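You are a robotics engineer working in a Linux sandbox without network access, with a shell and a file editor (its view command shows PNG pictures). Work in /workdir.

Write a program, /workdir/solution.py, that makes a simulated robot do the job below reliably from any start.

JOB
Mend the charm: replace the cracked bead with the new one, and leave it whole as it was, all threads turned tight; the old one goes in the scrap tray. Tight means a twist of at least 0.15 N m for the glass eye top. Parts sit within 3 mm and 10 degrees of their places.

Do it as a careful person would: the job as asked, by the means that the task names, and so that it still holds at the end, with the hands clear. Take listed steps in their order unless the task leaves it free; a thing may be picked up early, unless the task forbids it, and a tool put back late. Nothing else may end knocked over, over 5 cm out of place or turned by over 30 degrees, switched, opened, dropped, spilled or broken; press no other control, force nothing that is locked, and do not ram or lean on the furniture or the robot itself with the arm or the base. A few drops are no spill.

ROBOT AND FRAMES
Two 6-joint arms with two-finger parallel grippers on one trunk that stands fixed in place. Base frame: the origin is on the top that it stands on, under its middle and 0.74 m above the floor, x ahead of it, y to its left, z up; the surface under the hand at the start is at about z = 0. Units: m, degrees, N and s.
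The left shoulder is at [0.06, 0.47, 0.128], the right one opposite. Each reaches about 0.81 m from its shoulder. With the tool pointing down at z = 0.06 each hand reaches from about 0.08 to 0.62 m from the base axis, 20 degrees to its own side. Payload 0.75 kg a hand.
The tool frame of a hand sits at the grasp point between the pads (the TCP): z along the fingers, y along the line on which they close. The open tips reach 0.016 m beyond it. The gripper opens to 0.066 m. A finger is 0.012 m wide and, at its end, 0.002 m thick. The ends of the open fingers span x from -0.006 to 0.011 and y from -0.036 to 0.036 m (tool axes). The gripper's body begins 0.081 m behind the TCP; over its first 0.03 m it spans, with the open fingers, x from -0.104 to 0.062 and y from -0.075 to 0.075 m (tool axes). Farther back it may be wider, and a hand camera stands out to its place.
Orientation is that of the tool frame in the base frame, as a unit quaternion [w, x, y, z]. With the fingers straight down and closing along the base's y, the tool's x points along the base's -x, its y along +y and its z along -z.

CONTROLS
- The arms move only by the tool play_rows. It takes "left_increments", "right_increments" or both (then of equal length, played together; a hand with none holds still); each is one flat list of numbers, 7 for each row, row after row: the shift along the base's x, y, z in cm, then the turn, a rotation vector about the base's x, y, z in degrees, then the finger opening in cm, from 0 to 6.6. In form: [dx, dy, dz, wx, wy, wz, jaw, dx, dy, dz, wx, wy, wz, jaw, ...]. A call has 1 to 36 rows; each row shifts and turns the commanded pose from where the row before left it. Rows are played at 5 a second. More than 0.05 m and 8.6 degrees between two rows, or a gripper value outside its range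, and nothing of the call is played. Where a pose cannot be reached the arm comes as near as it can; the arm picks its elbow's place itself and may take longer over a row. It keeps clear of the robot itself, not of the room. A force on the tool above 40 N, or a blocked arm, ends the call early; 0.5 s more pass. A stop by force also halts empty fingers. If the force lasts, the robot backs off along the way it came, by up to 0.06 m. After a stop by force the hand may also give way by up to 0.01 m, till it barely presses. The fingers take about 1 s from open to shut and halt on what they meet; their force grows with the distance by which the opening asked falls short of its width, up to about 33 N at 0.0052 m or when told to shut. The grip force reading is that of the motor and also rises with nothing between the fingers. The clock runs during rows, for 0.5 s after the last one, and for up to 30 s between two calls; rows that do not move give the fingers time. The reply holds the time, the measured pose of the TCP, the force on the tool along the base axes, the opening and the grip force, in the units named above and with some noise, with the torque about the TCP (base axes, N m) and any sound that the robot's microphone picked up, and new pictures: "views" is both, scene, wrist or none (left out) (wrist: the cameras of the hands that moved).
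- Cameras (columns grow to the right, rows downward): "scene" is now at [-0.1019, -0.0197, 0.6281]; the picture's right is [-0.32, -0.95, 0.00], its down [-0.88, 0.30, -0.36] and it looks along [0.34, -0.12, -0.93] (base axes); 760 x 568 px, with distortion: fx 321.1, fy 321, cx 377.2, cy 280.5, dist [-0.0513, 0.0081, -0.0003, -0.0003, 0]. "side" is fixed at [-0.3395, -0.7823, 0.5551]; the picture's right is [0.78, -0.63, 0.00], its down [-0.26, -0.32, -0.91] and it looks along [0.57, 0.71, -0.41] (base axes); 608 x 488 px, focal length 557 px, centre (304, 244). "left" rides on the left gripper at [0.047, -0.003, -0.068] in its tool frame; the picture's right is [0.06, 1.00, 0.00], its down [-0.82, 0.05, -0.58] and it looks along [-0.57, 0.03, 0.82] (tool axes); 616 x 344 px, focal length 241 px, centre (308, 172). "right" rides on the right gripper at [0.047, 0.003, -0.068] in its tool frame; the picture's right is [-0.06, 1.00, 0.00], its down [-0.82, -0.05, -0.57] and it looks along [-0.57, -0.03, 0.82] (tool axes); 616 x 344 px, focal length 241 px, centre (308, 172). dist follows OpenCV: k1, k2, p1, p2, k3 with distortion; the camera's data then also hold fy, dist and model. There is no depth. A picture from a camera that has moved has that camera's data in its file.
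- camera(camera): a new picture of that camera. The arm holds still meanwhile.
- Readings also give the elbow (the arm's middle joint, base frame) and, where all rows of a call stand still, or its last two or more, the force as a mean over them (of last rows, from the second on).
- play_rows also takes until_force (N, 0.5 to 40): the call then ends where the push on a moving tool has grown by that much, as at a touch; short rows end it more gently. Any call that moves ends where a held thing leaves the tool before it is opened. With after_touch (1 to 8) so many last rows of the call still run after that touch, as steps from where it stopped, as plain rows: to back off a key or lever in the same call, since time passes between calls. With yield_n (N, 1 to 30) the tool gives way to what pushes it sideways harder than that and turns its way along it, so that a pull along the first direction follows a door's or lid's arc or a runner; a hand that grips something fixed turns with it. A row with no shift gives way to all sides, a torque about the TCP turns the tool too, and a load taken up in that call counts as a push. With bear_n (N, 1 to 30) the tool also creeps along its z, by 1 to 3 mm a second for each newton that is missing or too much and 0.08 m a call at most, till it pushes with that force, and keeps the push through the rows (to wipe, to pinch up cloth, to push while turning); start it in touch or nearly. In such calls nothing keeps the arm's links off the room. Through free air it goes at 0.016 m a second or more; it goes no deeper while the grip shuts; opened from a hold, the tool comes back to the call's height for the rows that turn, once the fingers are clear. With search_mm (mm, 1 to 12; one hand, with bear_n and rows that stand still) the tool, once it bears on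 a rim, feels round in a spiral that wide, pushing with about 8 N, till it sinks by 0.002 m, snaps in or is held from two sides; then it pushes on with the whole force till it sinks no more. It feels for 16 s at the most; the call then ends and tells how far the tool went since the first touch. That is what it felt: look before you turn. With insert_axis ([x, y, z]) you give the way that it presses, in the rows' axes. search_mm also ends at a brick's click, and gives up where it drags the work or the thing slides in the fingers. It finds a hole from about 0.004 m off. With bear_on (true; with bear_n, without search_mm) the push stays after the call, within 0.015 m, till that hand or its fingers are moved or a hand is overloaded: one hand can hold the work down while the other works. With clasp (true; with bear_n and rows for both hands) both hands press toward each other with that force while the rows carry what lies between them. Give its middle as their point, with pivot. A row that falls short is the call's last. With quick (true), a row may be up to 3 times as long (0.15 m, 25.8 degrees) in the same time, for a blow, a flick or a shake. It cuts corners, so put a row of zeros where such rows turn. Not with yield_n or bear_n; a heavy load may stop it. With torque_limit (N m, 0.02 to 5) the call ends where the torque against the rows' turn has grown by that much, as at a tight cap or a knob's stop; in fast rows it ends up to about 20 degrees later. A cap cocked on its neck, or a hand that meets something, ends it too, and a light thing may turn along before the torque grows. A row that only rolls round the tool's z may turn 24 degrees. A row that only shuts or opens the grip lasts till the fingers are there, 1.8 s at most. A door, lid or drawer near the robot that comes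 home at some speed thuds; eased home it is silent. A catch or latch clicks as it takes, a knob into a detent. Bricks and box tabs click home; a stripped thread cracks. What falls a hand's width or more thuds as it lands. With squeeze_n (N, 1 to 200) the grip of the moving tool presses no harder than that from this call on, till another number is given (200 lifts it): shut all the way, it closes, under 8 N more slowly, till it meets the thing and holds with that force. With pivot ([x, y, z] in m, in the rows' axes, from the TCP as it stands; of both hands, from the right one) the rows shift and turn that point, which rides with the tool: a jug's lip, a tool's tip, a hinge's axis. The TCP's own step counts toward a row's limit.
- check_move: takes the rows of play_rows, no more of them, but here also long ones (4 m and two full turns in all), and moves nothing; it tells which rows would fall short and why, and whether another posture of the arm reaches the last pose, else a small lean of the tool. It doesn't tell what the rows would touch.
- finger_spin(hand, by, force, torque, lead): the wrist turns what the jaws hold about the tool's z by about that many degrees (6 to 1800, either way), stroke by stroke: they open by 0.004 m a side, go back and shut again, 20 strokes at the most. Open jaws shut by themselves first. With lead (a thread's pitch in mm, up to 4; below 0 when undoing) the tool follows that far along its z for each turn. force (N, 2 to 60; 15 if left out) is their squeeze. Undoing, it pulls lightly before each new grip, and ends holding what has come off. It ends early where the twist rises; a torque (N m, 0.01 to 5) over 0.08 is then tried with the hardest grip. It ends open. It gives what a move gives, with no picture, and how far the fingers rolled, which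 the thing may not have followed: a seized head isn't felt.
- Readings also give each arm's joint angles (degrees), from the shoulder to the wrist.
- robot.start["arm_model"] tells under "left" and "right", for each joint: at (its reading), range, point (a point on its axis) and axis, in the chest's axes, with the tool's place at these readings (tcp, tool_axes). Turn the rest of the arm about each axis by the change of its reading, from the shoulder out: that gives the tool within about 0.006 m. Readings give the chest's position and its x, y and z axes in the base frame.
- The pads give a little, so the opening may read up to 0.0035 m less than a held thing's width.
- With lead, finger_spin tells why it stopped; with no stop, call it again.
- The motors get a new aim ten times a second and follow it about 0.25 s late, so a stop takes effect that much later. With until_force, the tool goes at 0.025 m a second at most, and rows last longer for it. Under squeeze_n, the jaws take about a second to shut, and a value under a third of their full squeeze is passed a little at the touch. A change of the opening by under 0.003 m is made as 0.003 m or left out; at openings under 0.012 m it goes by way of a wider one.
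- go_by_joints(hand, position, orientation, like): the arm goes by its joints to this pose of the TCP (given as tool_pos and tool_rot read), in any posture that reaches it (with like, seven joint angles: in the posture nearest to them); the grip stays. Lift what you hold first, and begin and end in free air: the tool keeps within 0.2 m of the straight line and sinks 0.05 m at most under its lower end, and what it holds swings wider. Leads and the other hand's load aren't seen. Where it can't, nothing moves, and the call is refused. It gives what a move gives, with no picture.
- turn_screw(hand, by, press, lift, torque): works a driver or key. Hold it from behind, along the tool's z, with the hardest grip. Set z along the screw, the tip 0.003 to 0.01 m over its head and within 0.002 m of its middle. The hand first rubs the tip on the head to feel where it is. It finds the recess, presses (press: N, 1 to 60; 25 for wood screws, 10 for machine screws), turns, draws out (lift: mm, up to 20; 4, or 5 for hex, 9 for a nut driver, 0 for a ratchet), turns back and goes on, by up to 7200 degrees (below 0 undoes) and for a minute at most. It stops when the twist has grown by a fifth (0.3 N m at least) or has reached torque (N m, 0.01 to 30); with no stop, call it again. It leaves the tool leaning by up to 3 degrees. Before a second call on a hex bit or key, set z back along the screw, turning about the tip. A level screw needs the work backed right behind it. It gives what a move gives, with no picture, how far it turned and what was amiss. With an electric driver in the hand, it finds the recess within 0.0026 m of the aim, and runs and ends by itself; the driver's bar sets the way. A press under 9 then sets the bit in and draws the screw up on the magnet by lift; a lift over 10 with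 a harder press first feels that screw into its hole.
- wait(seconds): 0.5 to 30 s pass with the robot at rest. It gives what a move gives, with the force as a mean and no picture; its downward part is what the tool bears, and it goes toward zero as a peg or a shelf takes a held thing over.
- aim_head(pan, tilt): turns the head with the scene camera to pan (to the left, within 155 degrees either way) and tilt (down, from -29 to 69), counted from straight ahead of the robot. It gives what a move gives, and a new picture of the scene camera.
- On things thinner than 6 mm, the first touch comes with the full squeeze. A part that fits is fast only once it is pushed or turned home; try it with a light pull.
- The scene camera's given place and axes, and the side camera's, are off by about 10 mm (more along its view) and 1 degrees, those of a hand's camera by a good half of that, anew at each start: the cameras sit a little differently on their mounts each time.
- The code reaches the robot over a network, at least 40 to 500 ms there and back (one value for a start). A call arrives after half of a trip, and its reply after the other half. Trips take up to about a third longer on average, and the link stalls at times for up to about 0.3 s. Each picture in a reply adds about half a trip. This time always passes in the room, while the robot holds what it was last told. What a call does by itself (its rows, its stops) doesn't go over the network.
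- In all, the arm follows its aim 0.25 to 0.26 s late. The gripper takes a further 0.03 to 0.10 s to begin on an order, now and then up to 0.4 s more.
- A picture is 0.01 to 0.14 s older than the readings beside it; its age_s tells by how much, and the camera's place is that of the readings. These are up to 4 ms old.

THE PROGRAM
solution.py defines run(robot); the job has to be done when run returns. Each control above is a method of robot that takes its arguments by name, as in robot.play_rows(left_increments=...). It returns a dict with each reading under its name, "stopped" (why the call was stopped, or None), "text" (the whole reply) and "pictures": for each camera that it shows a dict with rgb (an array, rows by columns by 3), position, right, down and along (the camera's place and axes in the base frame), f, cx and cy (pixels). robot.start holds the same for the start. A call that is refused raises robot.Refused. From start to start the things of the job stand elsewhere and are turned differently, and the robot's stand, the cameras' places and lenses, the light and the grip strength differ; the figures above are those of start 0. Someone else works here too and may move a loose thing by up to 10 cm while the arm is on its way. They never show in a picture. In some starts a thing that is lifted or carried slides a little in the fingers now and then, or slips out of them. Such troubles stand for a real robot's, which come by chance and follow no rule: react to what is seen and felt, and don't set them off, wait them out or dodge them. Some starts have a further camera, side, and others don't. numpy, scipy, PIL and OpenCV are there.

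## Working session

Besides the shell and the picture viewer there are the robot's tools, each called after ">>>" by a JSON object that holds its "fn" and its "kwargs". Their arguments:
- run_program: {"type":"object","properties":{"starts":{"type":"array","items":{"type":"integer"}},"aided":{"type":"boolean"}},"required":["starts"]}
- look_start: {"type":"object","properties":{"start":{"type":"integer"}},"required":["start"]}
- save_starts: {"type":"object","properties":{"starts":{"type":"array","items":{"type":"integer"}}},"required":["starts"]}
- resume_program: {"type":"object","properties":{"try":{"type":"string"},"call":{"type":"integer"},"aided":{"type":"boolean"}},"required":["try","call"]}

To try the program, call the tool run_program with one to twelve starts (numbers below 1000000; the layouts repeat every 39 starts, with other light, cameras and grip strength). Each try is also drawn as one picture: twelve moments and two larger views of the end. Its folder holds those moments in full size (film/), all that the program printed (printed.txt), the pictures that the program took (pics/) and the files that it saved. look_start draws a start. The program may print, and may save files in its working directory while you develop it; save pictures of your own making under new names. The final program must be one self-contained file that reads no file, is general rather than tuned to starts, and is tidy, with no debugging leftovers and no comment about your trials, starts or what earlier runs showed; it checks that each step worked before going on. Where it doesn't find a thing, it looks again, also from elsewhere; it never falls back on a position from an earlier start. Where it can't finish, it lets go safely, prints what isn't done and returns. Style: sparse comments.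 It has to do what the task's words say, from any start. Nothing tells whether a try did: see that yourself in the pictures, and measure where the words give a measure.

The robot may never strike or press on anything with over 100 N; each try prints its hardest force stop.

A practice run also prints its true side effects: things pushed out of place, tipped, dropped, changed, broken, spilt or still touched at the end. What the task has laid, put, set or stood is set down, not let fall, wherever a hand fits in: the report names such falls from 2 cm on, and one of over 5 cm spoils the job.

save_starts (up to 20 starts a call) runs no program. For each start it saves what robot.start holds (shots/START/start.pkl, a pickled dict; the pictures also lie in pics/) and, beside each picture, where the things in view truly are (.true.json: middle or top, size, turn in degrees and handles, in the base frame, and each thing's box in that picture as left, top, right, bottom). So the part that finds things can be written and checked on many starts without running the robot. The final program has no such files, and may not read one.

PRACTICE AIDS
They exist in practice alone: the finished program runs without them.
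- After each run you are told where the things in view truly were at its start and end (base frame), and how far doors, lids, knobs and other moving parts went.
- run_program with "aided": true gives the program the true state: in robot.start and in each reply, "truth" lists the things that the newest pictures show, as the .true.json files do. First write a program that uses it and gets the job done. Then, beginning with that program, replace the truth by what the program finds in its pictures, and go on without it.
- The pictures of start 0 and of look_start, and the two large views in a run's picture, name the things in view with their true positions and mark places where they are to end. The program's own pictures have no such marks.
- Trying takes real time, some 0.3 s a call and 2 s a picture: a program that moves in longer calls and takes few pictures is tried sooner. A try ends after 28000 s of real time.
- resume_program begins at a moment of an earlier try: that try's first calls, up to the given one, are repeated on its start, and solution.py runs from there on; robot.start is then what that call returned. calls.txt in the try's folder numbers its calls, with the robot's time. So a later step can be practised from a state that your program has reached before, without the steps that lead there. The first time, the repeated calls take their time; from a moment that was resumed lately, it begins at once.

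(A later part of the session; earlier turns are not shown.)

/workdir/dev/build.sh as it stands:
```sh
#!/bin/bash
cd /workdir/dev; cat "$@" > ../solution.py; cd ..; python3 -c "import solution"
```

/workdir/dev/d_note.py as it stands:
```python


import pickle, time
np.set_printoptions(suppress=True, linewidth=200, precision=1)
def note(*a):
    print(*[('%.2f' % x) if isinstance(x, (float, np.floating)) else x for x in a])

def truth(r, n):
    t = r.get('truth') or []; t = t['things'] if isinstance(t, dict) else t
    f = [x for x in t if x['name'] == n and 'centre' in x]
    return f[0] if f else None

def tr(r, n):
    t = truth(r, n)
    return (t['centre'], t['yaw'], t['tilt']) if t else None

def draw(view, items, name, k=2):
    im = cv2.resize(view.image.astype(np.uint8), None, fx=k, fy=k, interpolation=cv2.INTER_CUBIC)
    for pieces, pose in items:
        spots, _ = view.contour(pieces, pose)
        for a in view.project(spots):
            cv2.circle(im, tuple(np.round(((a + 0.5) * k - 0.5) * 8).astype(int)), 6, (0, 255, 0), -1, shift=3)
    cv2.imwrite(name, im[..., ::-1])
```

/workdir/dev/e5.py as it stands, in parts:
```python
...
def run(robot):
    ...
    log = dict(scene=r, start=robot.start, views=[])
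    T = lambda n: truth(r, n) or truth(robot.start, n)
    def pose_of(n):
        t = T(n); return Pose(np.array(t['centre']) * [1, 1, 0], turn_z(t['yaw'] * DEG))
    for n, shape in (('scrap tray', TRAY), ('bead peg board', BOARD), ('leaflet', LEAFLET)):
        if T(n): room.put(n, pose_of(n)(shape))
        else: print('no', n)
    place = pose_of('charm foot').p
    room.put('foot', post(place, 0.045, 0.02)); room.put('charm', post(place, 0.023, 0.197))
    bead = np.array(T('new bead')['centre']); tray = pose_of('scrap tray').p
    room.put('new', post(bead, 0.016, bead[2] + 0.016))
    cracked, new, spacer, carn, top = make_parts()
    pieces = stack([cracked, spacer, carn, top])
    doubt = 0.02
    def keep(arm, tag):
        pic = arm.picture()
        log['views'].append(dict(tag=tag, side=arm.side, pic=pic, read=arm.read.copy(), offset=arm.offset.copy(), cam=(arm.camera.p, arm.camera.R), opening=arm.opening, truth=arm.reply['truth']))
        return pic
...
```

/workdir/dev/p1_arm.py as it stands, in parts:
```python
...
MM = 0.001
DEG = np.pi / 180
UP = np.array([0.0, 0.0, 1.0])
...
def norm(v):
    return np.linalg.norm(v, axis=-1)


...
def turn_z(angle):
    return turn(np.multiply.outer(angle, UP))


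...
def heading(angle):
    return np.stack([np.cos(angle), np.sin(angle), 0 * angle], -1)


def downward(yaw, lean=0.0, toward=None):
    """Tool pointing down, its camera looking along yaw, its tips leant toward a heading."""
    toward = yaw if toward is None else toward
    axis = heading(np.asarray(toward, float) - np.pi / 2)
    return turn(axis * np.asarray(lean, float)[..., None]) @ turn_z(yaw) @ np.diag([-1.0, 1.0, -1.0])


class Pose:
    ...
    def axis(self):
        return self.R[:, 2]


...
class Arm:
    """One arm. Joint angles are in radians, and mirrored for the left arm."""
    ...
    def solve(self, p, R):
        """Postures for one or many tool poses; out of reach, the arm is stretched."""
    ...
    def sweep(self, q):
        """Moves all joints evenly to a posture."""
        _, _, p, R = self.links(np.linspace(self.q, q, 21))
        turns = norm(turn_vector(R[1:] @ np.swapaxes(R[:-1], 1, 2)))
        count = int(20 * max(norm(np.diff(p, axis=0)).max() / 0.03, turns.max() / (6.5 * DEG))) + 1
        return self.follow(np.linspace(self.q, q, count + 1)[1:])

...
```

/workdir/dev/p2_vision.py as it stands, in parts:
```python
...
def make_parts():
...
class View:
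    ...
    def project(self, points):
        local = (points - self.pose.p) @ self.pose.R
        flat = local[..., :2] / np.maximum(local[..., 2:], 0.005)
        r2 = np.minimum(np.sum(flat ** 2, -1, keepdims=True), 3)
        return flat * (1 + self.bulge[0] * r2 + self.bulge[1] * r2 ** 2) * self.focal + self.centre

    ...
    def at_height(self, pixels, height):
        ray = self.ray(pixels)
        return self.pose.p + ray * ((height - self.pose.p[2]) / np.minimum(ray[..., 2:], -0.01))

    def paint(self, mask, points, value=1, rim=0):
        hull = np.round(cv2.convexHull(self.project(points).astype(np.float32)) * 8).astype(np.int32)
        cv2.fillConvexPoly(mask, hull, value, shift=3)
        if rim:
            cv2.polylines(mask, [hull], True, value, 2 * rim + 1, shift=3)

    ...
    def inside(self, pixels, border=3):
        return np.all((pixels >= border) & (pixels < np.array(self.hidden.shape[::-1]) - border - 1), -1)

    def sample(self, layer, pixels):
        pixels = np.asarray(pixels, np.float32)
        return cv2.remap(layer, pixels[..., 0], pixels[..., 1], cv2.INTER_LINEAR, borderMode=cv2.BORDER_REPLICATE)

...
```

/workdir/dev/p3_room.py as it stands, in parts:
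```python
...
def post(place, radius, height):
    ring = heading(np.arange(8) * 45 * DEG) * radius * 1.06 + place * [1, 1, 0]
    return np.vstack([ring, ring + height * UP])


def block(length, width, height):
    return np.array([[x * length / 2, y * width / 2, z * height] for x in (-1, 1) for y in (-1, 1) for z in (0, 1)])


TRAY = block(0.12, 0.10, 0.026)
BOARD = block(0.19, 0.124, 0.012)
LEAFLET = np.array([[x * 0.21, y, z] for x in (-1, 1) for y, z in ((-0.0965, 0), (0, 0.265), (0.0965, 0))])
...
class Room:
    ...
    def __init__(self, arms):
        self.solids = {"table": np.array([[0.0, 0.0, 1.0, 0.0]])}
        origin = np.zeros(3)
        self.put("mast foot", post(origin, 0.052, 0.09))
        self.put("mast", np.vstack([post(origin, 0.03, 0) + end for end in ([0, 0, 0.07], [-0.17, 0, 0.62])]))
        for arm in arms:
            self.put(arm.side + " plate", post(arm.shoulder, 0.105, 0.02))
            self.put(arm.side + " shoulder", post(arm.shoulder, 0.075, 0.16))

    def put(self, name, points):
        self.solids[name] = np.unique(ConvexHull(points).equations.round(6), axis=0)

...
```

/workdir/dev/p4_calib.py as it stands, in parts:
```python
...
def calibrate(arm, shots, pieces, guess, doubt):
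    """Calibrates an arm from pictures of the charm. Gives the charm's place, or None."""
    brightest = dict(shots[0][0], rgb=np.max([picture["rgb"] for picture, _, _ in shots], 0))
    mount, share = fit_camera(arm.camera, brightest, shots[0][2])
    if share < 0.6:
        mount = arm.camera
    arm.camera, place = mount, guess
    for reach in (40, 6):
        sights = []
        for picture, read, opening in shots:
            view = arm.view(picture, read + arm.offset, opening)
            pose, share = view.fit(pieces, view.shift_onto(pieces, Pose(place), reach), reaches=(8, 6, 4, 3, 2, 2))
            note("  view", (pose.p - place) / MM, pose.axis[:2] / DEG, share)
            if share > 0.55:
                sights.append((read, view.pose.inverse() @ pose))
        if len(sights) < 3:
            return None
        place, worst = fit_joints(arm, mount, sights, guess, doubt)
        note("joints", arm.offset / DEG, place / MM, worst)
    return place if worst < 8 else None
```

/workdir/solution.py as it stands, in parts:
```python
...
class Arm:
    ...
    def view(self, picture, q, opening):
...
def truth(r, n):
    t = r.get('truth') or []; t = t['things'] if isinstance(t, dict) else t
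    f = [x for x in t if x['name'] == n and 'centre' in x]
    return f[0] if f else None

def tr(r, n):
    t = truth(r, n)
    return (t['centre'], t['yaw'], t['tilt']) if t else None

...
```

```bash
cd /workdir; cat > dev/p5_scene.py <<'E'


# ---------------------------------------------------------------- the view from the head

def grid(xs, ys, z=0.0):
    return np.array([[x, y, z] for x in xs for y in ys])


def rim(length, width, z, count=7):
    """Points round a rectangle."""
    steps = np.linspace(-0.45, 0.45, count)
    return np.vstack([grid(steps * length, [-width / 2, width / 2], z), grid([-length / 2, length / 2], steps * width, z)])


def circle(radius, z=0.0):
    return heading(np.arange(12) * 30 * DEG) * radius + z * UP


def ramp(value, low, high):
    return np.clip((value - low) / (high - low), 0, 1).astype(np.float32)


class Overview(View):
    """A picture of the whole table."""

    def __init__(self, picture):
        super().__init__(picture)
        near = self.project(grid(np.arange(-0.08, 0.22, 0.01), np.arange(-0.33, 0.33, 0.01)))
        table = np.median(self.sample(self.image, near[None])[0], 0)
        self.relative = cv2.GaussianBlur(self.image, (0, 0), 0.8) / table
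        red, green, blue = np.moveaxis(self.relative + 0.02, -1, 0)
        self.layers = dict(self.colours,
                           paper=ramp(blue / red, 1.02, 1.08) * ramp(red, 0.55, 0.7),
                           wood=ramp((red - blue) + 0.5 * (red - 1), 0.05, 0.2) * ramp(green, 0.85, 0.95),
                           red=ramp(red / green, 1.4, 1.7), dark=ramp(red, 0.62, 0.45))

    def search(self, pattern, places, yaws, step):
        """The pose on the table at which the pattern (layer, points, weight) fits best, and its score."""
        poses = np.array([[*place[:2], yaw] for place in places for yaw in yaws])
        yaw_step = np.ptp(yaws) / len(yaws)
        around = np.mgrid[-1:2, -1:2, -1:2].reshape(3, -1).T * [step, step, yaw_step]
        for level in range(5):
            scores, axes = 0, np.swapaxes(turn_z(poses[:, 2]), 1, 2)
            for name, points, weight in pattern:
                pixels = self.project(points @ axes + poses[:, None] * [1, 1, 0])
                layer = cv2.GaussianBlur(self.layers[name], (0, 0), max(150 * step / 2 ** level, 0.7))
                column, row = np.moveaxis(np.clip(pixels + 0.5, 0, np.array(layer.shape[::-1]) - 1).astype(int), -1, 0)
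                scores = scores + weight * np.mean(layer[row, column] * self.inside(pixels), 1)
            best = poses[np.argsort(-scores)[:30]]
            poses = np.unique((best[:, None] + around / 2 ** (level + 1)).reshape(-1, 3).round(6), axis=0)
        return Pose(best[0] * [1, 1, 0], turn_z(best[0, 2])), scores.max()

    def work_area(self, step):
        return grid(np.arange(-0.2, 0.42, step), np.arange(-0.42, 0.43, step))

    def leaflet(self):
        def face(points):
            up = points[:, 1] / 0.282 + 0.5
            return np.c_[points[:, 0], 0.0965 * (up - 1), 0.265 * up]

        pattern = [("paper", face(rim(0.404, 0.266, 0)), 1), ("paper", face(rim(0.44, 0.302, 0)), -1),
                   ("paper", face(grid(np.linspace(-0.17, 0.17, 5), [-0.1, -0.02, 0.06])), 0.5),
                   ("dark", face(circle(0.03) + [0.15, -0.08, 0]), 0.3)]
        places = grid(np.arange(-0.6, 0.62, 0.03), np.arange(-0.45, 0.46, 0.03))
        return self.search(pattern, places[norm(places) > 0.25], np.arange(-180, 180, 12) * DEG, 0.03)

    def slab(self, colour, length, width, height):
        pattern = [(colour, rim(length - 0.012, width - 0.012, height), 1), (colour, rim(length + 0.02, width + 0.02, height), -1)]
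        return self.search(pattern, self.work_area(0.02), np.arange(0, 180, 15) * DEG, 0.02)

    def charm(self, parts, avoid):
        pattern = [("dark", circle(0.035, 0.017), 1), ("dark", circle(0.056, 0.008), -0.7)]
        for colour, height in [("violet", 0.043)] + [(part.pieces[-1][0], part.seat) for part in parts]:
            if colour in self.layers:
                self.layers[colour + " near"] = cv2.dilate(self.layers[colour], np.ones((9, 9)))
                pattern.append((colour + " near", height * UP[None], 0.4))
        places = self.work_area(0.01)
        pose, score = self.search(pattern, places[avoid(places)], [0.0], 0.01)
        return pose, score / sum(weight for _, _, weight in pattern if weight > 0)

    def spots(self, colour, width, height):
        """Where on the table there are patches of a colour and about this wide, the likeliest first."""
        count, labels, stats, middles = cv2.connectedComponentsWithStats(self.layers[colour].astype(np.uint8))
        places = self.at_height(middles[1:], height)
        radius = width / 2 * self.focal[0] / ((places - self.pose.p) @ self.pose.axis)
        odd = np.abs(np.log(stats[1:, 4] / (np.pi * radius ** 2))) + np.abs(np.log(stats[1:, 2:4].max(1) / (2 * radius)))
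        return [places[k] for k in np.argsort(odd) if odd[k] < 1.8]

    def bare(self, places, radius):
        """Whether the table is plain and empty round each place."""
        smooth = cv2.GaussianBlur(self.relative, (0, 0), 0.7)
        rough = np.abs(smooth - cv2.GaussianBlur(smooth, (0, 0), 4)).max(2) > 0.04
        other = (np.abs(smooth[..., 0] - smooth[..., 2]) > 0.14) | (smooth[..., 0] < 0.65)
        room = cv2.distanceTransform((~(rough | other)).astype(np.uint8), cv2.DIST_L2, 5)
        pixels = self.project(places)
        needed = radius * self.focal[0] / ((places - self.pose.p) @ self.pose.axis)
        return self.inside(pixels) & (self.sample(room, pixels[None])[0] > needed)
E
dev/build.sh p1_arm.py p2_vision.py p3_room.py p4_calib.py p5_scene.py d_note.py
cat > dev/e6.py <<'E'

def run(robot):
    arms = [Arm(robot, s) for s in ('left', 'right')]
    for a in arms:
        a.sweep(a.solve(a.pose.p * [1, 1, 0] + 0.325 * UP, a.pose.R))
        a.sweep(a.solve(np.array([0.28, a.shoulder[1], 0.33]), downward(0.0)))
    r = robot.aim_head(pan=0, tilt=69)
    pickle.dump(dict(scene=r, start=robot.start), open('log.pkl', 'wb'))
E
cat > dev/t_scene.py <<'E'
import sys,pickle,json,time; sys.path.insert(0,'/workdir')
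from solution import *
cracked, new, spacer, carn, top = make_parts()
for i in (map(int,sys.argv[1:]) if len(sys.argv)>1 else range(40)):
    s=pickle.load(open(f'shots/{i}/start.pkl','rb')); t0=time.time(); v=Overview(s['pictures']['scene'])
    T={}
    for c in ['scene','left','right','side']:
        for x in json.load(open(f'shots/{i}/pics/000_{c}.true.json'))['things']:
            if 'centre' in x: T[x['name']]=x
    def cmp(n,res,mod=180):
        P,sc=res
        if n not in T: return f'{n[:5]} ?{P.p[0]:.2f},{P.p[1]:.2f} s{sc:.2f}'.ljust(27)
        e=(P.p-T[n]['centre'])[:2]/MM; y=(np.arctan2(P.R[1,0],P.R[0,0])/DEG-T[n]['yaw']+mod/2)%mod-mod/2
        return f'{n[:5]} {e[0]:4.0f},{e[1]:4.0f} y{y:4.0f} s{sc:.2f}'.ljust(27)
    L=v.leaflet(); mask=np.zeros_like(v.hidden)
    if L[1]>0.4: v.paint(mask,L[0](LEAFLET),rim=2)
    off=lambda P: v.sample(mask,v.project(P)[None])[0]==0
    C=v.charm([cracked,spacer,carn,top],off)
    v.paint(mask,post(C[0].p,0.02,0.14))
    b=[p for p in v.spots('teal',0.032,0.02) if off(p[None])[0] and p[0]<0.42 and abs(p[1])<0.45]
    print(f'{i:2d}',cmp('leaflet',L,360),cmp('charm foot',C,1),cmp('scrap tray',v.slab('red',0.12,0.10,0.026)),cmp('bead peg board',v.slab('wood',0.19,0.124,0.012)),len(b),(b[0]-T['new bead']['centre'])[:2]/MM if b else None,'%.1fs'%(time.time()-t0))
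E
python3 dev/t_scene.py
```

```text
 0 leafl   -1,  -1 y   0 s1.40 charm   -2,  -3 y   0 s0.84 scrap   -9,  -8 y   2 s1.00 bead  ?0.06,-0.23 s0.92     1 [ -3.9 -15.3] 1.0s
 1 leafl   -6,  -5 y  -1 s1.33 charm  -24,  -5 y   0 s0.88 scrap  -16,  -0 y  -1 s1.00 bead   -17,  -1 y  -4 s0.35 1 [-18.6  -5.7] 0.9s
 2 leafl   11,   1 y  -2 s1.24 charm    3,   3 y   0 s0.89 scrap   -6,   8 y  -1 s1.00 bead   -36, -49 y -89 s0.13 1 [-10.6   4. ] 0.9s
 3 leafl   -9,  -3 y   0 s0.99 charm  -19,  -7 y   0 s0.95 scrap   -9, -10 y   1 s1.00 bead    -8,  -2 y   1 s0.90 1 [-5.6 -6.4] 0.9s
 4 leafl    7,  -3 y  -1 s1.38 charm   -2,  -5 y   0 s0.94 scrap   -1,   2 y  -0 s1.00 bead  ?0.22,-0.14 s1.00     1 [0.7 3.2] 0.8s
 5 leafl   23,   5 y  -0 s1.39 charm    9,  -4 y   0 s0.87 scrap   10,   5 y   0 s1.00 bead  ?0.06,-0.17 s0.99     1 [10.3  1.6] 0.8s
 6 leafl   28,   2 y   1 s1.27 charm   17,  -8 y   0 s0.92 scrap   21,  -6 y   0 s1.00 bead    23,  -4 y   0 s1.00 1 [23.7 -2. ] 0.8s
 7 leafl   19,  16 y   0 s1.43 charm   -2,   9 y   0 s0.87 scrap    3,  14 y  -0 s1.00 bead     2,  11 y   1 s0.25 1 [ 6.1 14.9] 0.8s
 8 leafl   -6, -17 y   1 s1.36 charm   -6, -22 y   0 s0.96 scrap ?0.20,-0.04 s1.00     bead  ?-0.00,-0.23 s1.00    1 [-15.9 -19.4] 0.8s
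 9 leafl   13,   7 y  -1 s1.36 charm    0,  11 y   0 s0.85 scrap    5,  10 y   1 s1.00 bead     2,  -3 y   0 s1.00 1 [8.1 1.5] 0.8s
10 leafl   17,  -7 y   0 s1.42 charm    3,  -3 y   0 s0.87 scrap    4, -10 y  -0 s1.00 bead    -1,  -5 y   0 s0.27 1 [  3.1 -11.3] 0.8s
11 leafl    2,  17 y   2 s1.31 charm   -9,   3 y   0 s0.92 scrap   -7,   8 y   1 s1.00 bead     1,   6 y  -0 s0.93 1 [6.5 3.3] 0.8s
12 leafl    6,  -3 y   1 s1.39 charm    8,  -8 y   0 s0.93 scrap    4,  -9 y   1 s1.00 bead  ?0.04,-0.20 s1.00     1 [ 2.  -7.5] 0.7s
13 leafl  -15,  17 y   1 s1.19 charm  -16,   4 y   0 s0.91 scrap  -14,  -6 y   1 s1.00 bead    -6,  10 y   1 s0.76 1 [-2.7  6.6] 0.7s
14 leafl    6,  -1 y  -0 s1.27 charm  -12,  -4 y   0 s0.94 scrap   -6,  -6 y  -1 s1.00 bead    -2,  -8 y   1 s0.95 1 [ 2.9 -8.9] 0.8s
15 leafl   15,  -5 y   2 s1.29 charm   18,  -5 y   0 s0.98 scrap    8,  -3 y  -1 s1.00 bead     6,  -0 y   0 s0.99 1 [10.4 -3.1] 0.8s
16 leafl    6,  -4 y   1 s1.23 charm    4,  -9 y   0 s0.92 scrap    0,  -8 y   2 s1.00 bead  ?0.12,-0.20 s1.00     1 [ 1.8 -4.1] 0.8s
17 leafl   31,   0 y   1 s1.37 charm   14,  -8 y   0 s0.95 scrap   19,  -3 y   0 s1.00 bead  ?0.18,-0.17 s1.00     1 [20.8 -2.3] 0.8s
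18 leafl   -2,  -2 y   0 s1.30 charm  -14, -10 y   0 s0.94 scrap   -7,  -8 y  -1 s1.00 bead    -9, -12 y   0 s0.94 1 [ -2.1 -12.7] 0.8s
19 leafl   14,  11 y   1 s1.38 charm    6,   7 y   0 s0.90 scrap ?0.04,0.18 s1.00      bead     8,  18 y  -2 s0.37 1 [11.4 12.9] 0.8s
20 leafl   25,  14 y  -1 s1.34 charm    3,   9 y   0 s0.93 scrap   11,  14 y  -1 s1.00 bead    12,   7 y  -0 s0.99 1 [11.6  9.1] 0.8s
21 leafl ?0.43,0.08 s1.37      charm  -14,  -5 y   0 s0.92 scrap   -7,   3 y   2 s1.00 bead  ?0.15,-0.11 s1.00     1 [-2.7 -5.1] 0.7s
22 leafl   19,  18 y   1 s1.43 charm    2,  12 y   0 s0.91 scrap    4,  11 y   1 s1.00 bead    14,   6 y  -0 s0.97 1 [6.8 6.8] 0.7s
23 leafl    8,  -1 y  -2 s1.41 charm   -1,  -1 y   0 s0.92 scrap    4,  -7 y  -1 s1.00 bead     2,  -1 y   1 s0.96 1 [0.7 1.1] 0.8s
24 leafl    7, -11 y  -2 s1.41 charm    4,  -6 y   0 s0.95 scrap    5,  -4 y  -0 s1.00 bead  ?0.03,-0.17 s0.93     1 [ 2.2 -3. ] 0.7s
25 leafl   10,   2 y  -2 s1.22 charm   -4,   1 y   0 s0.90 scrap    2,   3 y  -1 s1.00 bead     1,   4 y  -0 s1.00 1 [1.  4.1] 0.7s
26 leafl   12,  10 y  -4 s1.46 charm    7,   3 y   0 s0.85 scrap    2,  17 y  -0 s1.00 bead     3,   8 y  -0 s0.96 1 [1.6 7. ] 0.8s
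27 leafl   12,   1 y  -1 s1.10 charm   12,  -2 y   0 s0.98 scrap    3,   2 y   1 s1.00 bead     4,  -1 y  -2 s0.99 1 [2.1 0.9] 0.7s
28 leafl   13,  19 y   1 s1.38 charm   -1,  12 y   0 s0.92 scrap    2,  11 y  -0 s1.00 bead     1,  12 y   1 s0.81 1 [6.5 8.4] 0.7s
29 leafl    1,  10 y  -3 s1.20 charm   -9,  10 y   0 s0.95 scrap    1,   1 y   0 s1.00 bead    -3,  15 y   1 s0.54 1 [-5.7 17.8] 0.7s
30 leafl   14,   2 y   1 s1.31 charm   -4,  -6 y   0 s0.90 scrap    0,  -3 y  -0 s1.00 bead     7,  -7 y   1 s1.00 1 [ 2.3 -1.8] 0.8s
31 leafl ?-0.27,-0.21 s1.05    charm   -3, -10 y   0 s0.96 scrap ?0.01,-0.22 s1.00     bead  ?0.08,0.19 s0.36      1 [  1.3 -15.6] 0.7s
32 leafl  -18,  17 y   1 s1.33 charm   -8,   2 y   0 s0.96 scrap ?0.04,0.15 s1.00      bead  ?0.23,-0.11 s0.85     1 [-6.5  5.9] 0.7s
33 leafl   -4,  28 y   1 s1.33 charm   -6,  25 y   0 s0.88 scrap   -2,  16 y  -1 s1.00 bead    -2,  21 y   0 s0.99 1 [-3.3 25.3] 0.8s
34 leafl   -2,   9 y  -0 s1.38 charm  -10,  -1 y   0 s0.91 scrap   -4,   1 y   1 s1.00 bead    -4,   7 y  -1 s0.99 1 [-8.  6.] 0.8s
35 leafl ?0.23,-0.34 s0.90     charm   -0,   8 y   0 s0.97 scrap ?-0.00,-0.15 s1.00    bead  ?0.03,0.18 s1.00      1 [7.  1.6] 0.8s
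36 leafl   18,  -8 y  -8 s1.37 charm   -9,  -4 y   0 s0.90 scrap ?0.16,0.14 s1.00      bead     2,   6 y   1 s0.92 1 [2.2 1.2] 0.8s
37 leafl    9,   2 y  -0 s1.50 charm   -4,   3 y   0 s0.91 scrap    2,  -8 y   1 s1.00 bead     5,   1 y  -0 s1.00 1 [3.9 1.3] 0.8s
38 leafl   19,  -8 y  -1 s1.30 charm    6, -12 y   0 s0.87 scrap    8,  -9 y   1 s1.00 bead    11,  -5 y   1 s0.96 1 [10.9 -4.9] 0.9s
39 leafl ?0.35,0.00 s1.33      charm   -7,  18 y   0 s0.85 scrap   -5,  13 y   0 s1.00 bead  ?0.07,-0.21 s0.90     1 [0.7 5.4] 0.7s
```

```bash
cd /workdir; python3 - <<'E'
s=open('dev/e5.py').read()
a=s.index("    def pose_of(n):"); b=s.index("    room.put('foot'")
s=s[:a]+'''    v = Overview(r['pictures']['scene'])
    L = v.leaflet(); B = v.slab('wood', 0.19, 0.124, 0.012); TR = v.slab('red', 0.12, 0.1, 0.026)
    if L[1] > 1: room.put('leaflet', L[0](LEAFLET))
    if B[1] > 0.2: room.put('board', B[0](BOARD))
    room.put('tray', TR[0](TRAY))
    place = np.array(T('charm foot')['centre']) * [1, 1, 0]
'''+s[b:]
s=s.replace("tray = pose_of('scrap tray').p","tray = TR[0].p")
open('dev/e5.py','w').write(s)
s=open('dev/p3_room.py').read()
s=s.replace('''            self.put(arm.side + " shoulder"''','''            self.put(arm.side + " tail", block(0.14, 0.11, 0.08) + arm.shoulder * [1, 1, 0] - [0.14, 0, 0])
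            self.put(arm.side + " shoulder"''')
open('dev/p3_room.py','w').write(s)
s=open('dev/p4_calib.py').read()
s=s.replace('''            note("  view", (pose.p - place) / MM, pose.axis[:2] / DEG, share)
''','')
open('dev/p4_calib.py','w').write(s)
E
dev/build.sh p1_arm.py p2_vision.py p3_room.py p4_calib.py p5_scene.py d_note.py e5.py
```

```text
(no output)
```

>>> {"fn": "run_program", "kwargs": {"starts": [1,20,25,34,35,2], "aided": true}}

```text
start 1: the program ran to its end; ended at 90 s after 42 calls; force stops 0; side effects: none; picture: runs/012_start1/film.png
truly, at the start (base frame, m): charm foot middle [0.129, -0.046, 0.074], turned -138.0 degrees; amethyst bead middle [0.129, -0.046, 0.044], turned -138.0 degrees; brass spacer middle [0.129, -0.046, 0.065], turned -138.0 degrees; new bead middle [-0.017, -0.233, 0.016], turned 100.0 degrees; white spacer middle [0.129, -0.046, 0.106], turned -138.0 degrees; carnelian bead middle [0.129, -0.046, 0.125], turned -138.0 degrees; glass eye top middle [0.129, -0.046, 0.167], turned -138.0 degrees; cracked bead middle [0.129, -0.046, 0.085], turned -138.0 degrees; scrap tray top [0.127, 0.149, 0.004], turned -55.0 degrees; leaflet middle [0.484, -0.108, 0.133], turned -92.0 degrees; scrap tray middle [0.127, 0.149, 0.013], turned -55.0 degrees; bead peg board middle [0.086, -0.264, 0.011], turned -92.0 degrees
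truly, at the end (base frame, m): charm foot middle [0.129, -0.046, 0.074], turned -138.0 degrees; amethyst bead middle [0.129, -0.046, 0.044], turned -138.0 degrees; brass spacer middle [0.129, -0.046, 0.065], turned -138.0 degrees; new bead middle [-0.017, -0.233, 0.016], turned 100.0 degrees; white spacer middle [0.129, -0.046, 0.106], turned -138.0 degrees; carnelian bead middle [0.129, -0.046, 0.125], turned -138.0 degrees; glass eye top middle [0.129, -0.046, 0.167], turned -138.0 degrees; cracked bead middle [0.129, -0.046, 0.085], turned -138.0 degrees; scrap tray top [0.127, 0.149, 0.004], turned -55.0 degrees; sealed bead pot middle [0.51, 0.4, 0.039], turned -90.0 degrees; sealed bead pot middle [0.52, -0.5, 0.039], turned -90.0 degrees; sealed bead pot middle [0.5, -0.59, 0.039], turned -90.0 degrees; bead peg board middle [0.086, -0.264, 0.011], turned -92.0 degrees
joints [-0.2  0.5 -1.3  0.3  1.6 -1.3] [126.8 -44.9   0. ] 1.46
joints [-0.2  0.5 -1.2  0.3  1.6 -1.3] [126.7 -44.9   0. ] 1.44
right [ 0.1 -0.   0. ]
joints [ 0.4 -0.6 -0.5 -1.6  0.3  2.5] [128.9 -46.6   0. ] 3.99
joints [ 0.5 -0.7 -0.4 -1.7  0.3  2.5] [128.9 -46.8   0. ] 3.88
left [ 0.1 -0.   0. ]

start 20: the program ran to its end; ended at 120 s after 48 calls; force stops 0; side effects: none; picture: runs/012_start20/film.png
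truly, at the start (base frame, m): charm foot middle [0.147, -0.025, 0.074], turned -29.0 degrees; amethyst bead middle [0.147, -0.025, 0.044], turned -29.0 degrees; brass spacer middle [0.147, -0.025, 0.065], turned -29.0 degrees; new bead middle [0.196, -0.112, 0.016], turned -36.0 degrees; white spacer middle [0.147, -0.025, 0.106], turned -29.0 degrees; carnelian bead middle [0.147, -0.025, 0.125], turned -29.0 degrees; glass eye top middle [0.147, -0.025, 0.167], turned -29.0 degrees; cracked bead middle [0.147, -0.025, 0.085], turned -29.0 degrees; scrap tray top [0.136, 0.131, 0.004], turned -70.0 degrees; leaflet middle [0.427, 0.104, 0.133], turned -79.0 degrees; scrap tray middle [0.136, 0.131, 0.013], turned -70.0 degrees; bead peg board middle [0.163, -0.243, 0.011], turned -88.0 degrees
truly, at the end (base frame, m): charm foot middle [0.147, -0.025, 0.074], turned -29.0 degrees; amethyst bead middle [0.147, -0.025, 0.044], turned -29.0 degrees; brass spacer middle [0.147, -0.025, 0.065], turned -29.0 degrees; new bead middle [0.196, -0.112, 0.016], turned -36.0 degrees; white spacer middle [0.147, -0.025, 0.106], turned -29.0 degrees; carnelian bead middle [0.147, -0.025, 0.125], turned -29.0 degrees; glass eye top middle [0.147, -0.025, 0.167], turned -29.0 degrees; cracked bead middle [0.147, -0.025, 0.085], turned -29.0 degrees; scrap tray top [0.136, 0.131, 0.004], turned -70.0 degrees; sealed bead pot middle [0.5, -0.54, 0.039], turned -90.0 degrees; sealed bead pot middle [0.51, 0.45, 0.039], turned -90.0 degrees; sealed bead pot middle [0.52, -0.45, 0.039], turned -90.0 degrees; bead peg board middle [0.163, -0.243, 0.011], turned -88.0 degrees
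joints [-0.3  0.3 -1.8  1.7  1.2  2.2] [143.3 -20.2   0. ] 3.32
joints [-0.3  0.4 -1.9  1.7  1.3  2. ] [143.1 -20.    0. ] 3.55
right [ 0.1 -0.   0. ]
joints [-0.8  0.4 -1.1  1.4 -0.  -0.7] [147.2 -24.5   0. ] 3.70
joints [-0.8  0.4 -1.1  1.4 -0.  -0.7] [147.2 -24.5   0. ] 3.58
left [ 0.1 -0.   0. ]

start 25: the program ran to its end; ended at 100 s after 47 calls; force stops 0; side effects: none; picture: runs/012_start25/film.png
truly, at the start (base frame, m): charm foot middle [0.142, -0.022, 0.074], turned -126.0 degrees; amethyst bead middle [0.142, -0.022, 0.044], turned -126.0 degrees; brass spacer middle [0.142, -0.022, 0.065], turned -126.0 degrees; new bead middle [0.04, -0.095, 0.016], turned 140.0 degrees; white spacer middle [0.142, -0.022, 0.106], turned -126.0 degrees; carnelian bead middle [0.142, -0.022, 0.125], turned -126.0 degrees; glass eye top middle [0.142, -0.022, 0.167], turned -126.0 degrees; cracked bead middle [0.142, -0.022, 0.085], turned -126.0 degrees; scrap tray top [0.153, 0.203, 0.004], turned -125.0 degrees; leaflet middle [0.442, 0.084, 0.133], turned -95.0 degrees; scrap tray middle [0.153, 0.203, 0.013], turned -125.0 degrees; bead peg board middle [0.114, -0.213, 0.011], turned -63.0 degrees; sealed bead pot middle [0.51, 0.45, 0.039], turned -90.0 degrees
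truly, at the end (base frame, m): charm foot middle [0.142, -0.022, 0.074], turned -126.0 degrees; amethyst bead middle [0.142, -0.022, 0.044], turned -126.0 degrees; brass spacer middle [0.142, -0.022, 0.065], turned -126.0 degrees; new bead middle [0.04, -0.095, 0.016], turned 140.0 degrees; white spacer middle [0.142, -0.022, 0.106], turned -126.0 degrees; carnelian bead middle [0.142, -0.022, 0.125], turned -126.0 degrees; glass eye top middle [0.142, -0.022, 0.167], turned -126.0 degrees; cracked bead middle [0.142, -0.022, 0.085], turned -126.0 degrees; scrap tray top [0.153, 0.203, 0.004], turned -125.0 degrees; sealed bead pot middle [0.51, 0.45, 0.039], turned -90.0 degrees; sealed bead pot middle [0.5, -0.54, 0.039], turned -90.0 degrees; sealed bead pot middle [0.52, -0.45, 0.039], turned -90.0 degrees; scrap tray middle [0.153, 0.203, 0.013], turned -125.0 degrees; bead peg board middle [0.114, -0.213, 0.011], turned -63.0 degrees
joints [ 0.   0.8 -1.  -0.2  1.1 -0.8] [142.5 -21.7   0. ] 2.24
joints [ 0.   0.8 -1.1 -0.2  1.1 -0.8] [142.5 -21.5   0. ] 2.36
right [ 0.1 -0.   0. ]
joints [ 0.2  0.5 -0.7 -0.5  0.6 -1.3] [142.1 -23.4   0. ] 2.27
joints [ 0.2  0.5 -0.7 -0.5  0.6 -1.3] [142.1 -23.4   0. ] 2.37
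left [ 0.1 -0.   0. ]

start 34: the program ran to its end; ended at 83 s after 38 calls; force stops 0; side effects: none; picture: runs/012_start34/film.png
truly, at the start (base frame, m): charm foot middle [0.17, 0.002, 0.074], turned -107.0 degrees; amethyst bead middle [0.17, 0.002, 0.044], turned -107.0 degrees; brass spacer middle [0.17, 0.002, 0.065], turned -107.0 degrees; new bead middle [0.346, -0.277, 0.016], turned 143.0 degrees; white spacer middle [0.17, 0.002, 0.106], turned -107.0 degrees; carnelian bead middle [0.17, 0.002, 0.125], turned -107.0 degrees; glass eye top middle [0.17, 0.002, 0.167], turned -107.0 degrees; cracked bead middle [0.17, 0.002, 0.085], turned -107.0 degrees; scrap tray top [0.138, 0.155, 0.004], turned -102.0 degrees; leaflet middle [0.422, -0.048, 0.133], turned -97.0 degrees; scrap tray middle [0.138, 0.155, 0.013], turned -102.0 degrees; bead peg board middle [0.149, -0.249, 0.011], turned -64.0 degrees; sealed bead pot middle [0.51, 0.45, 0.039], turned -90.0 degrees
truly, at the end (base frame, m): charm foot middle [0.17, 0.002, 0.074], turned -107.0 degrees; amethyst bead middle [0.17, 0.002, 0.044], turned -107.0 degrees; brass spacer middle [0.17, 0.002, 0.065], turned -107.0 degrees; new bead middle [0.346, -0.277, 0.016], turned 143.0 degrees; white spacer middle [0.17, 0.002, 0.106], turned -107.0 degrees; carnelian bead middle [0.17, 0.002, 0.125], turned -107.0 degrees; glass eye top middle [0.17, 0.002, 0.167], turned -107.0 degrees; cracked bead middle [0.17, 0.002, 0.085], turned -107.0 degrees; scrap tray top [0.138, 0.155, 0.004], turned -102.0 degrees; sealed bead pot middle [0.51, 0.45, 0.039], turned -90.0 degrees; sealed bead pot middle [0.5, -0.54, 0.039], turned -90.0 degrees; sealed bead pot middle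 [0.52, -0.45, 0.039], turned -90.0 degrees; bead peg board middle [0.149, -0.249, 0.011], turned -64.0 degrees
joints [ 0.4  0.5 -1.4 -3.4  1.   1.3] [165.4  -3.3   0. ] 2.73
joints [ 0.4  0.5 -1.4 -3.4  1.   1.3] [165.3  -3.6   0. ] 2.91
left [ 0.2 -0.   0. ]
joints [ 1.   0.7 -0.9  0.  -1.8 -0.4] [171.    5.2   0. ] 2.63
joints [ 1.   0.7 -0.8 -0.  -1.8 -0.4] [171.    5.1   0. ] 2.43
right [0.2 0.  0. ]
no bead view (3, 0, 60) 0
no bead view (3, 0, 60) -90

start 35: the program ran to its end; ended at 104 s after 44 calls; force stops 0; side effects: none; picture: runs/012_start35/film.png
truly, at the start (base frame, m): charm foot middle [0.137, -0.074, 0.074], turned 97.0 degrees; amethyst bead middle [0.137, -0.074, 0.044], turned 97.0 degrees; brass spacer middle [0.137, -0.074, 0.065], turned 97.0 degrees; new bead middle [-0.078, 0.194, 0.016], turned 162.0 degrees; white spacer middle [0.137, -0.074, 0.106], turned 97.0 degrees; carnelian bead middle [0.137, -0.074, 0.125], turned 97.0 degrees; glass eye top middle [0.137, -0.074, 0.167], turned 97.0 degrees; cracked bead middle [0.137, -0.074, 0.085], turned 97.0 degrees; scrap tray top [-0.004, -0.157, 0.004], turned 79.0 degrees
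truly, at the end (base frame, m): charm foot middle [0.137, -0.074, 0.074], turned 97.0 degrees; amethyst bead middle [0.137, -0.074, 0.044], turned 97.0 degrees; brass spacer middle [0.137, -0.074, 0.065], turned 97.0 degrees; new bead middle [-0.078, 0.194, 0.016], turned 162.0 degrees; white spacer middle [0.137, -0.074, 0.106], turned 97.0 degrees; carnelian bead middle [0.137, -0.074, 0.125], turned 97.0 degrees; glass eye top middle [0.137, -0.074, 0.167], turned 97.0 degrees; cracked bead middle [0.137, -0.074, 0.085], turned 97.0 degrees; scrap tray top [-0.004, -0.157, 0.004], turned 79.0 degrees
joints [-0.3  0.5 -1.   0.8  0.9 -0.5] [133.7 -71.1   0. ] 1.33
joints [-0.3  0.6 -1.1  0.8  1.  -0.5] [133.7 -70.7   0. ] 1.39
right [ 0.1 -0.1  0. ]
joints [ 0.3 -0.1  0.1 -1.3 -0.4  3. ] [136.7 -72.8   0. ] 1.53
joints [ 0.3 -0.1  0.2 -1.3 -0.5  3. ] [136.7 -72.7   0. ] 1.34
left [ 0.1 -0.1  0. ]

start 2: the program ran to its end; ended at 101 s after 43 calls; force stops 0; side effects: none; picture: runs/012_start2/film.png
truly, at the start (base frame, m): charm foot middle [0.195, 0.015, 0.074], turned -68.0 degrees; amethyst bead middle [0.195, 0.015, 0.044], turned -68.0 degrees; brass spacer middle [0.195, 0.015, 0.065], turned -68.0 degrees; new bead middle [-0.016, -0.124, 0.015], turned -46.0 degrees; white spacer middle [0.195, 0.015, 0.106], turned -68.0 degrees; carnelian bead middle [0.195, 0.015, 0.125], turned -68.0 degrees; glass eye top middle [0.195, 0.015, 0.167], turned -68.0 degrees; cracked bead middle [0.195, 0.015, 0.085], turned -68.0 degrees; scrap tray top [0.011, 0.16, 0.004], turned -80.0 degrees; leaflet middle [0.392, 0.151, 0.133], turned -87.0 degrees; bead peg board middle [0.08, -0.186, 0.011], turned -76.0 degrees; scrap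 tray middle [0.011, 0.16, 0.013], turned -80.0 degrees; sealed bead pot middle [0.46, 0.5, 0.039], turned -90.0 degrees
truly, at the end (base frame, m): charm foot middle [0.195, 0.015, 0.074], turned -68.0 degrees; amethyst bead middle [0.195, 0.015, 0.044], turned -68.0 degrees; brass spacer middle [0.195, 0.015, 0.065], turned -68.0 degrees; new bead middle [-0.055, -0.089, 0.015], turned 142.0 degrees; white spacer middle [0.195, 0.015, 0.106], turned -68.0 degrees; carnelian bead middle [0.195, 0.015, 0.125], turned -68.0 degrees; glass eye top middle [0.195, 0.015, 0.167], turned -68.0 degrees; cracked bead middle [0.195, 0.015, 0.085], turned -68.0 degrees; scrap tray top [0.011, 0.16, 0.004], turned -80.0 degrees; sealed bead pot middle [0.45, -0.49, 0.039], turned -90.0 degrees; sealed bead pot middle [0.46, 0.5, 0.039], turned -90.0 degrees; sealed bead pot middle [0.47, -0.4, 0.039], turned -90.0 degrees; leaflet middle [0.392, 0.151, 0.133], turned -87.0 degrees; sealed bead pot middle [0.46, -0.74, 0.039], turned -90.0 degrees
joints [-0.4  0.7 -1.8  3.9  1.9 -1.8] [199.7  17.2   0. ] 1.83
joints [-0.4  0.8 -1.9  3.9  2.  -1.8] [199.7  17.2   0. ] 1.69
left [0.2 0.  0. ]
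joints [ 1.2  0.6 -1.  -2.7 -0.1  2. ] [195.3  14.3   0. ] 2.93
joints [ 1.2  0.6 -1.  -2.7 -0.1  2. ] [195.3  14.3   0. ] 2.79
right [0.2 0.  0. ]
```

```bash
cd /workdir; cat > /tmp/b.py <<'E'
import sys,pickle,glob; sys.path.insert(0,'/workdir')
from solution import *
rows=[]
class R: pass
for d in sorted(glob.glob('runs/01[12]_*/log.pkl')):
    log=pickle.load(open(d,'rb')); r=R(); r.start=log['start']; row=[]
    for x in log['views']:
        if x['tag']!='bead': continue
        a=Arm(r,x['side']); a.camera=Pose(*x['cam']); v=a.view(x['pic'],x['read']+x['offset'],x['opening'])
        t=truth(x,'new bead'); c=v.project(np.array(t['centre'])).astype(int)
        im=np.pad(x['pic']['rgb'],((70,70),(70,70),(0,0)))[c[1]+10:c[1]+130,c[0]+10:c[0]+130]
        row.append(cv2.resize(im,(180,180),interpolation=cv2.INTER_CUBIC))
    row+= [np.zeros((180,180,3),np.uint8)]*(5-len(row)); rows.append(np.vstack(row)); print(d,t['tilt'],t['yaw'])
cv2.imwrite('/tmp/m.png',np.hstack(rows)[...,::-1])
E
rm -f /tmp/m.png; python3 /tmp/b.py
```

```text
runs/011_start24/log.pkl 0 -95.0
runs/011_start6/log.pkl 57 52.0
runs/012_start1/log.pkl 101 100.0Traceback (most recent call last):
  File "/tmp/b.py", line 12, in <module>
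    row.append(cv2.resize(im,(180,180),interpolation=cv2.INTER_CUBIC))
               ~~~~~~~~~~^^^^^^^^^^^^^^^^^^^^^^^^^^^^^^^^^^^^^^^^^^^^
cv2.error: OpenCV(4.12.0) /io/opencv/modules/imgproc/src/resize.cpp:4208: error: (-215:Assertion failed) !ssize.empty() in function 'resize'
```

View /tmp/m.png

```text
The path /tmp/m.png does not exist. Please provide a valid path.
```

```bash
cd /workdir; sed -i 's/c=v.project(np.array(t\[.centre.\])).astype(int)/c=np.clip(v.project(np.array(t["centre"])).astype(int),0,[615,343])/' /tmp/b.py; rm -f /tmp/m.png; python3 /tmp/b.py; python3 - <<'E'
import sys,pickle; sys.path.insert(0,'/workdir')
from solution import *
log=pickle.load(open('runs/012_start2/log.pkl','rb'))
for x in log['views']: print(x['tag'],x['side'],tr(x,'new bead'))
E
```

```text
runs/011_start24/log.pkl 0 -95.0
runs/011_start6/log.pkl 57 52.0
runs/012_start1/log.pkl 101 100.0
runs/012_start2/log.pkl 180 142.0
runs/012_start20/log.pkl 143 -36.0
runs/012_start25/log.pkl 57 140.0
runs/012_start34/log.pkl 36 143.0
runs/012_start35/log.pkl 143 162.0
cal left ([-0.016, -0.124, 0.015], -46.0, 0)
cal left ([-0.016, -0.124, 0.015], -46.0, 0)
cal left ([-0.016, -0.124, 0.015], -46.0, 0)
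cal left ([-0.016, -0.124, 0.015], -46.0, 0)
cal left ([-0.016, -0.124, 0.015], -46.0, 0)
tray left ([-0.016, -0.124, 0.015], -46.0, 0)
cal right ([-0.016, -0.124, 0.015], -46.0, 0)
cal right ([-0.016, -0.124, 0.015], -46.0, 0)
cal right ([-0.016, -0.124, 0.015], -46.0, 0)
cal right ([-0.016, -0.124, 0.015], -46.0, 0)
cal right ([-0.016, -0.124, 0.015], -46.0, 0)
bead right ([-0.016, -0.124, 0.015], -46.0, 0)
bead right ([-0.055, -0.089, 0.015], 142.0, 180)
bead right ([-0.055, -0.089, 0.015], 142.0, 180)
bead right ([-0.055, -0.089, 0.015], 142.0, 180)
bead right ([-0.055, -0.089, 0.015], 142.0, 180)
```

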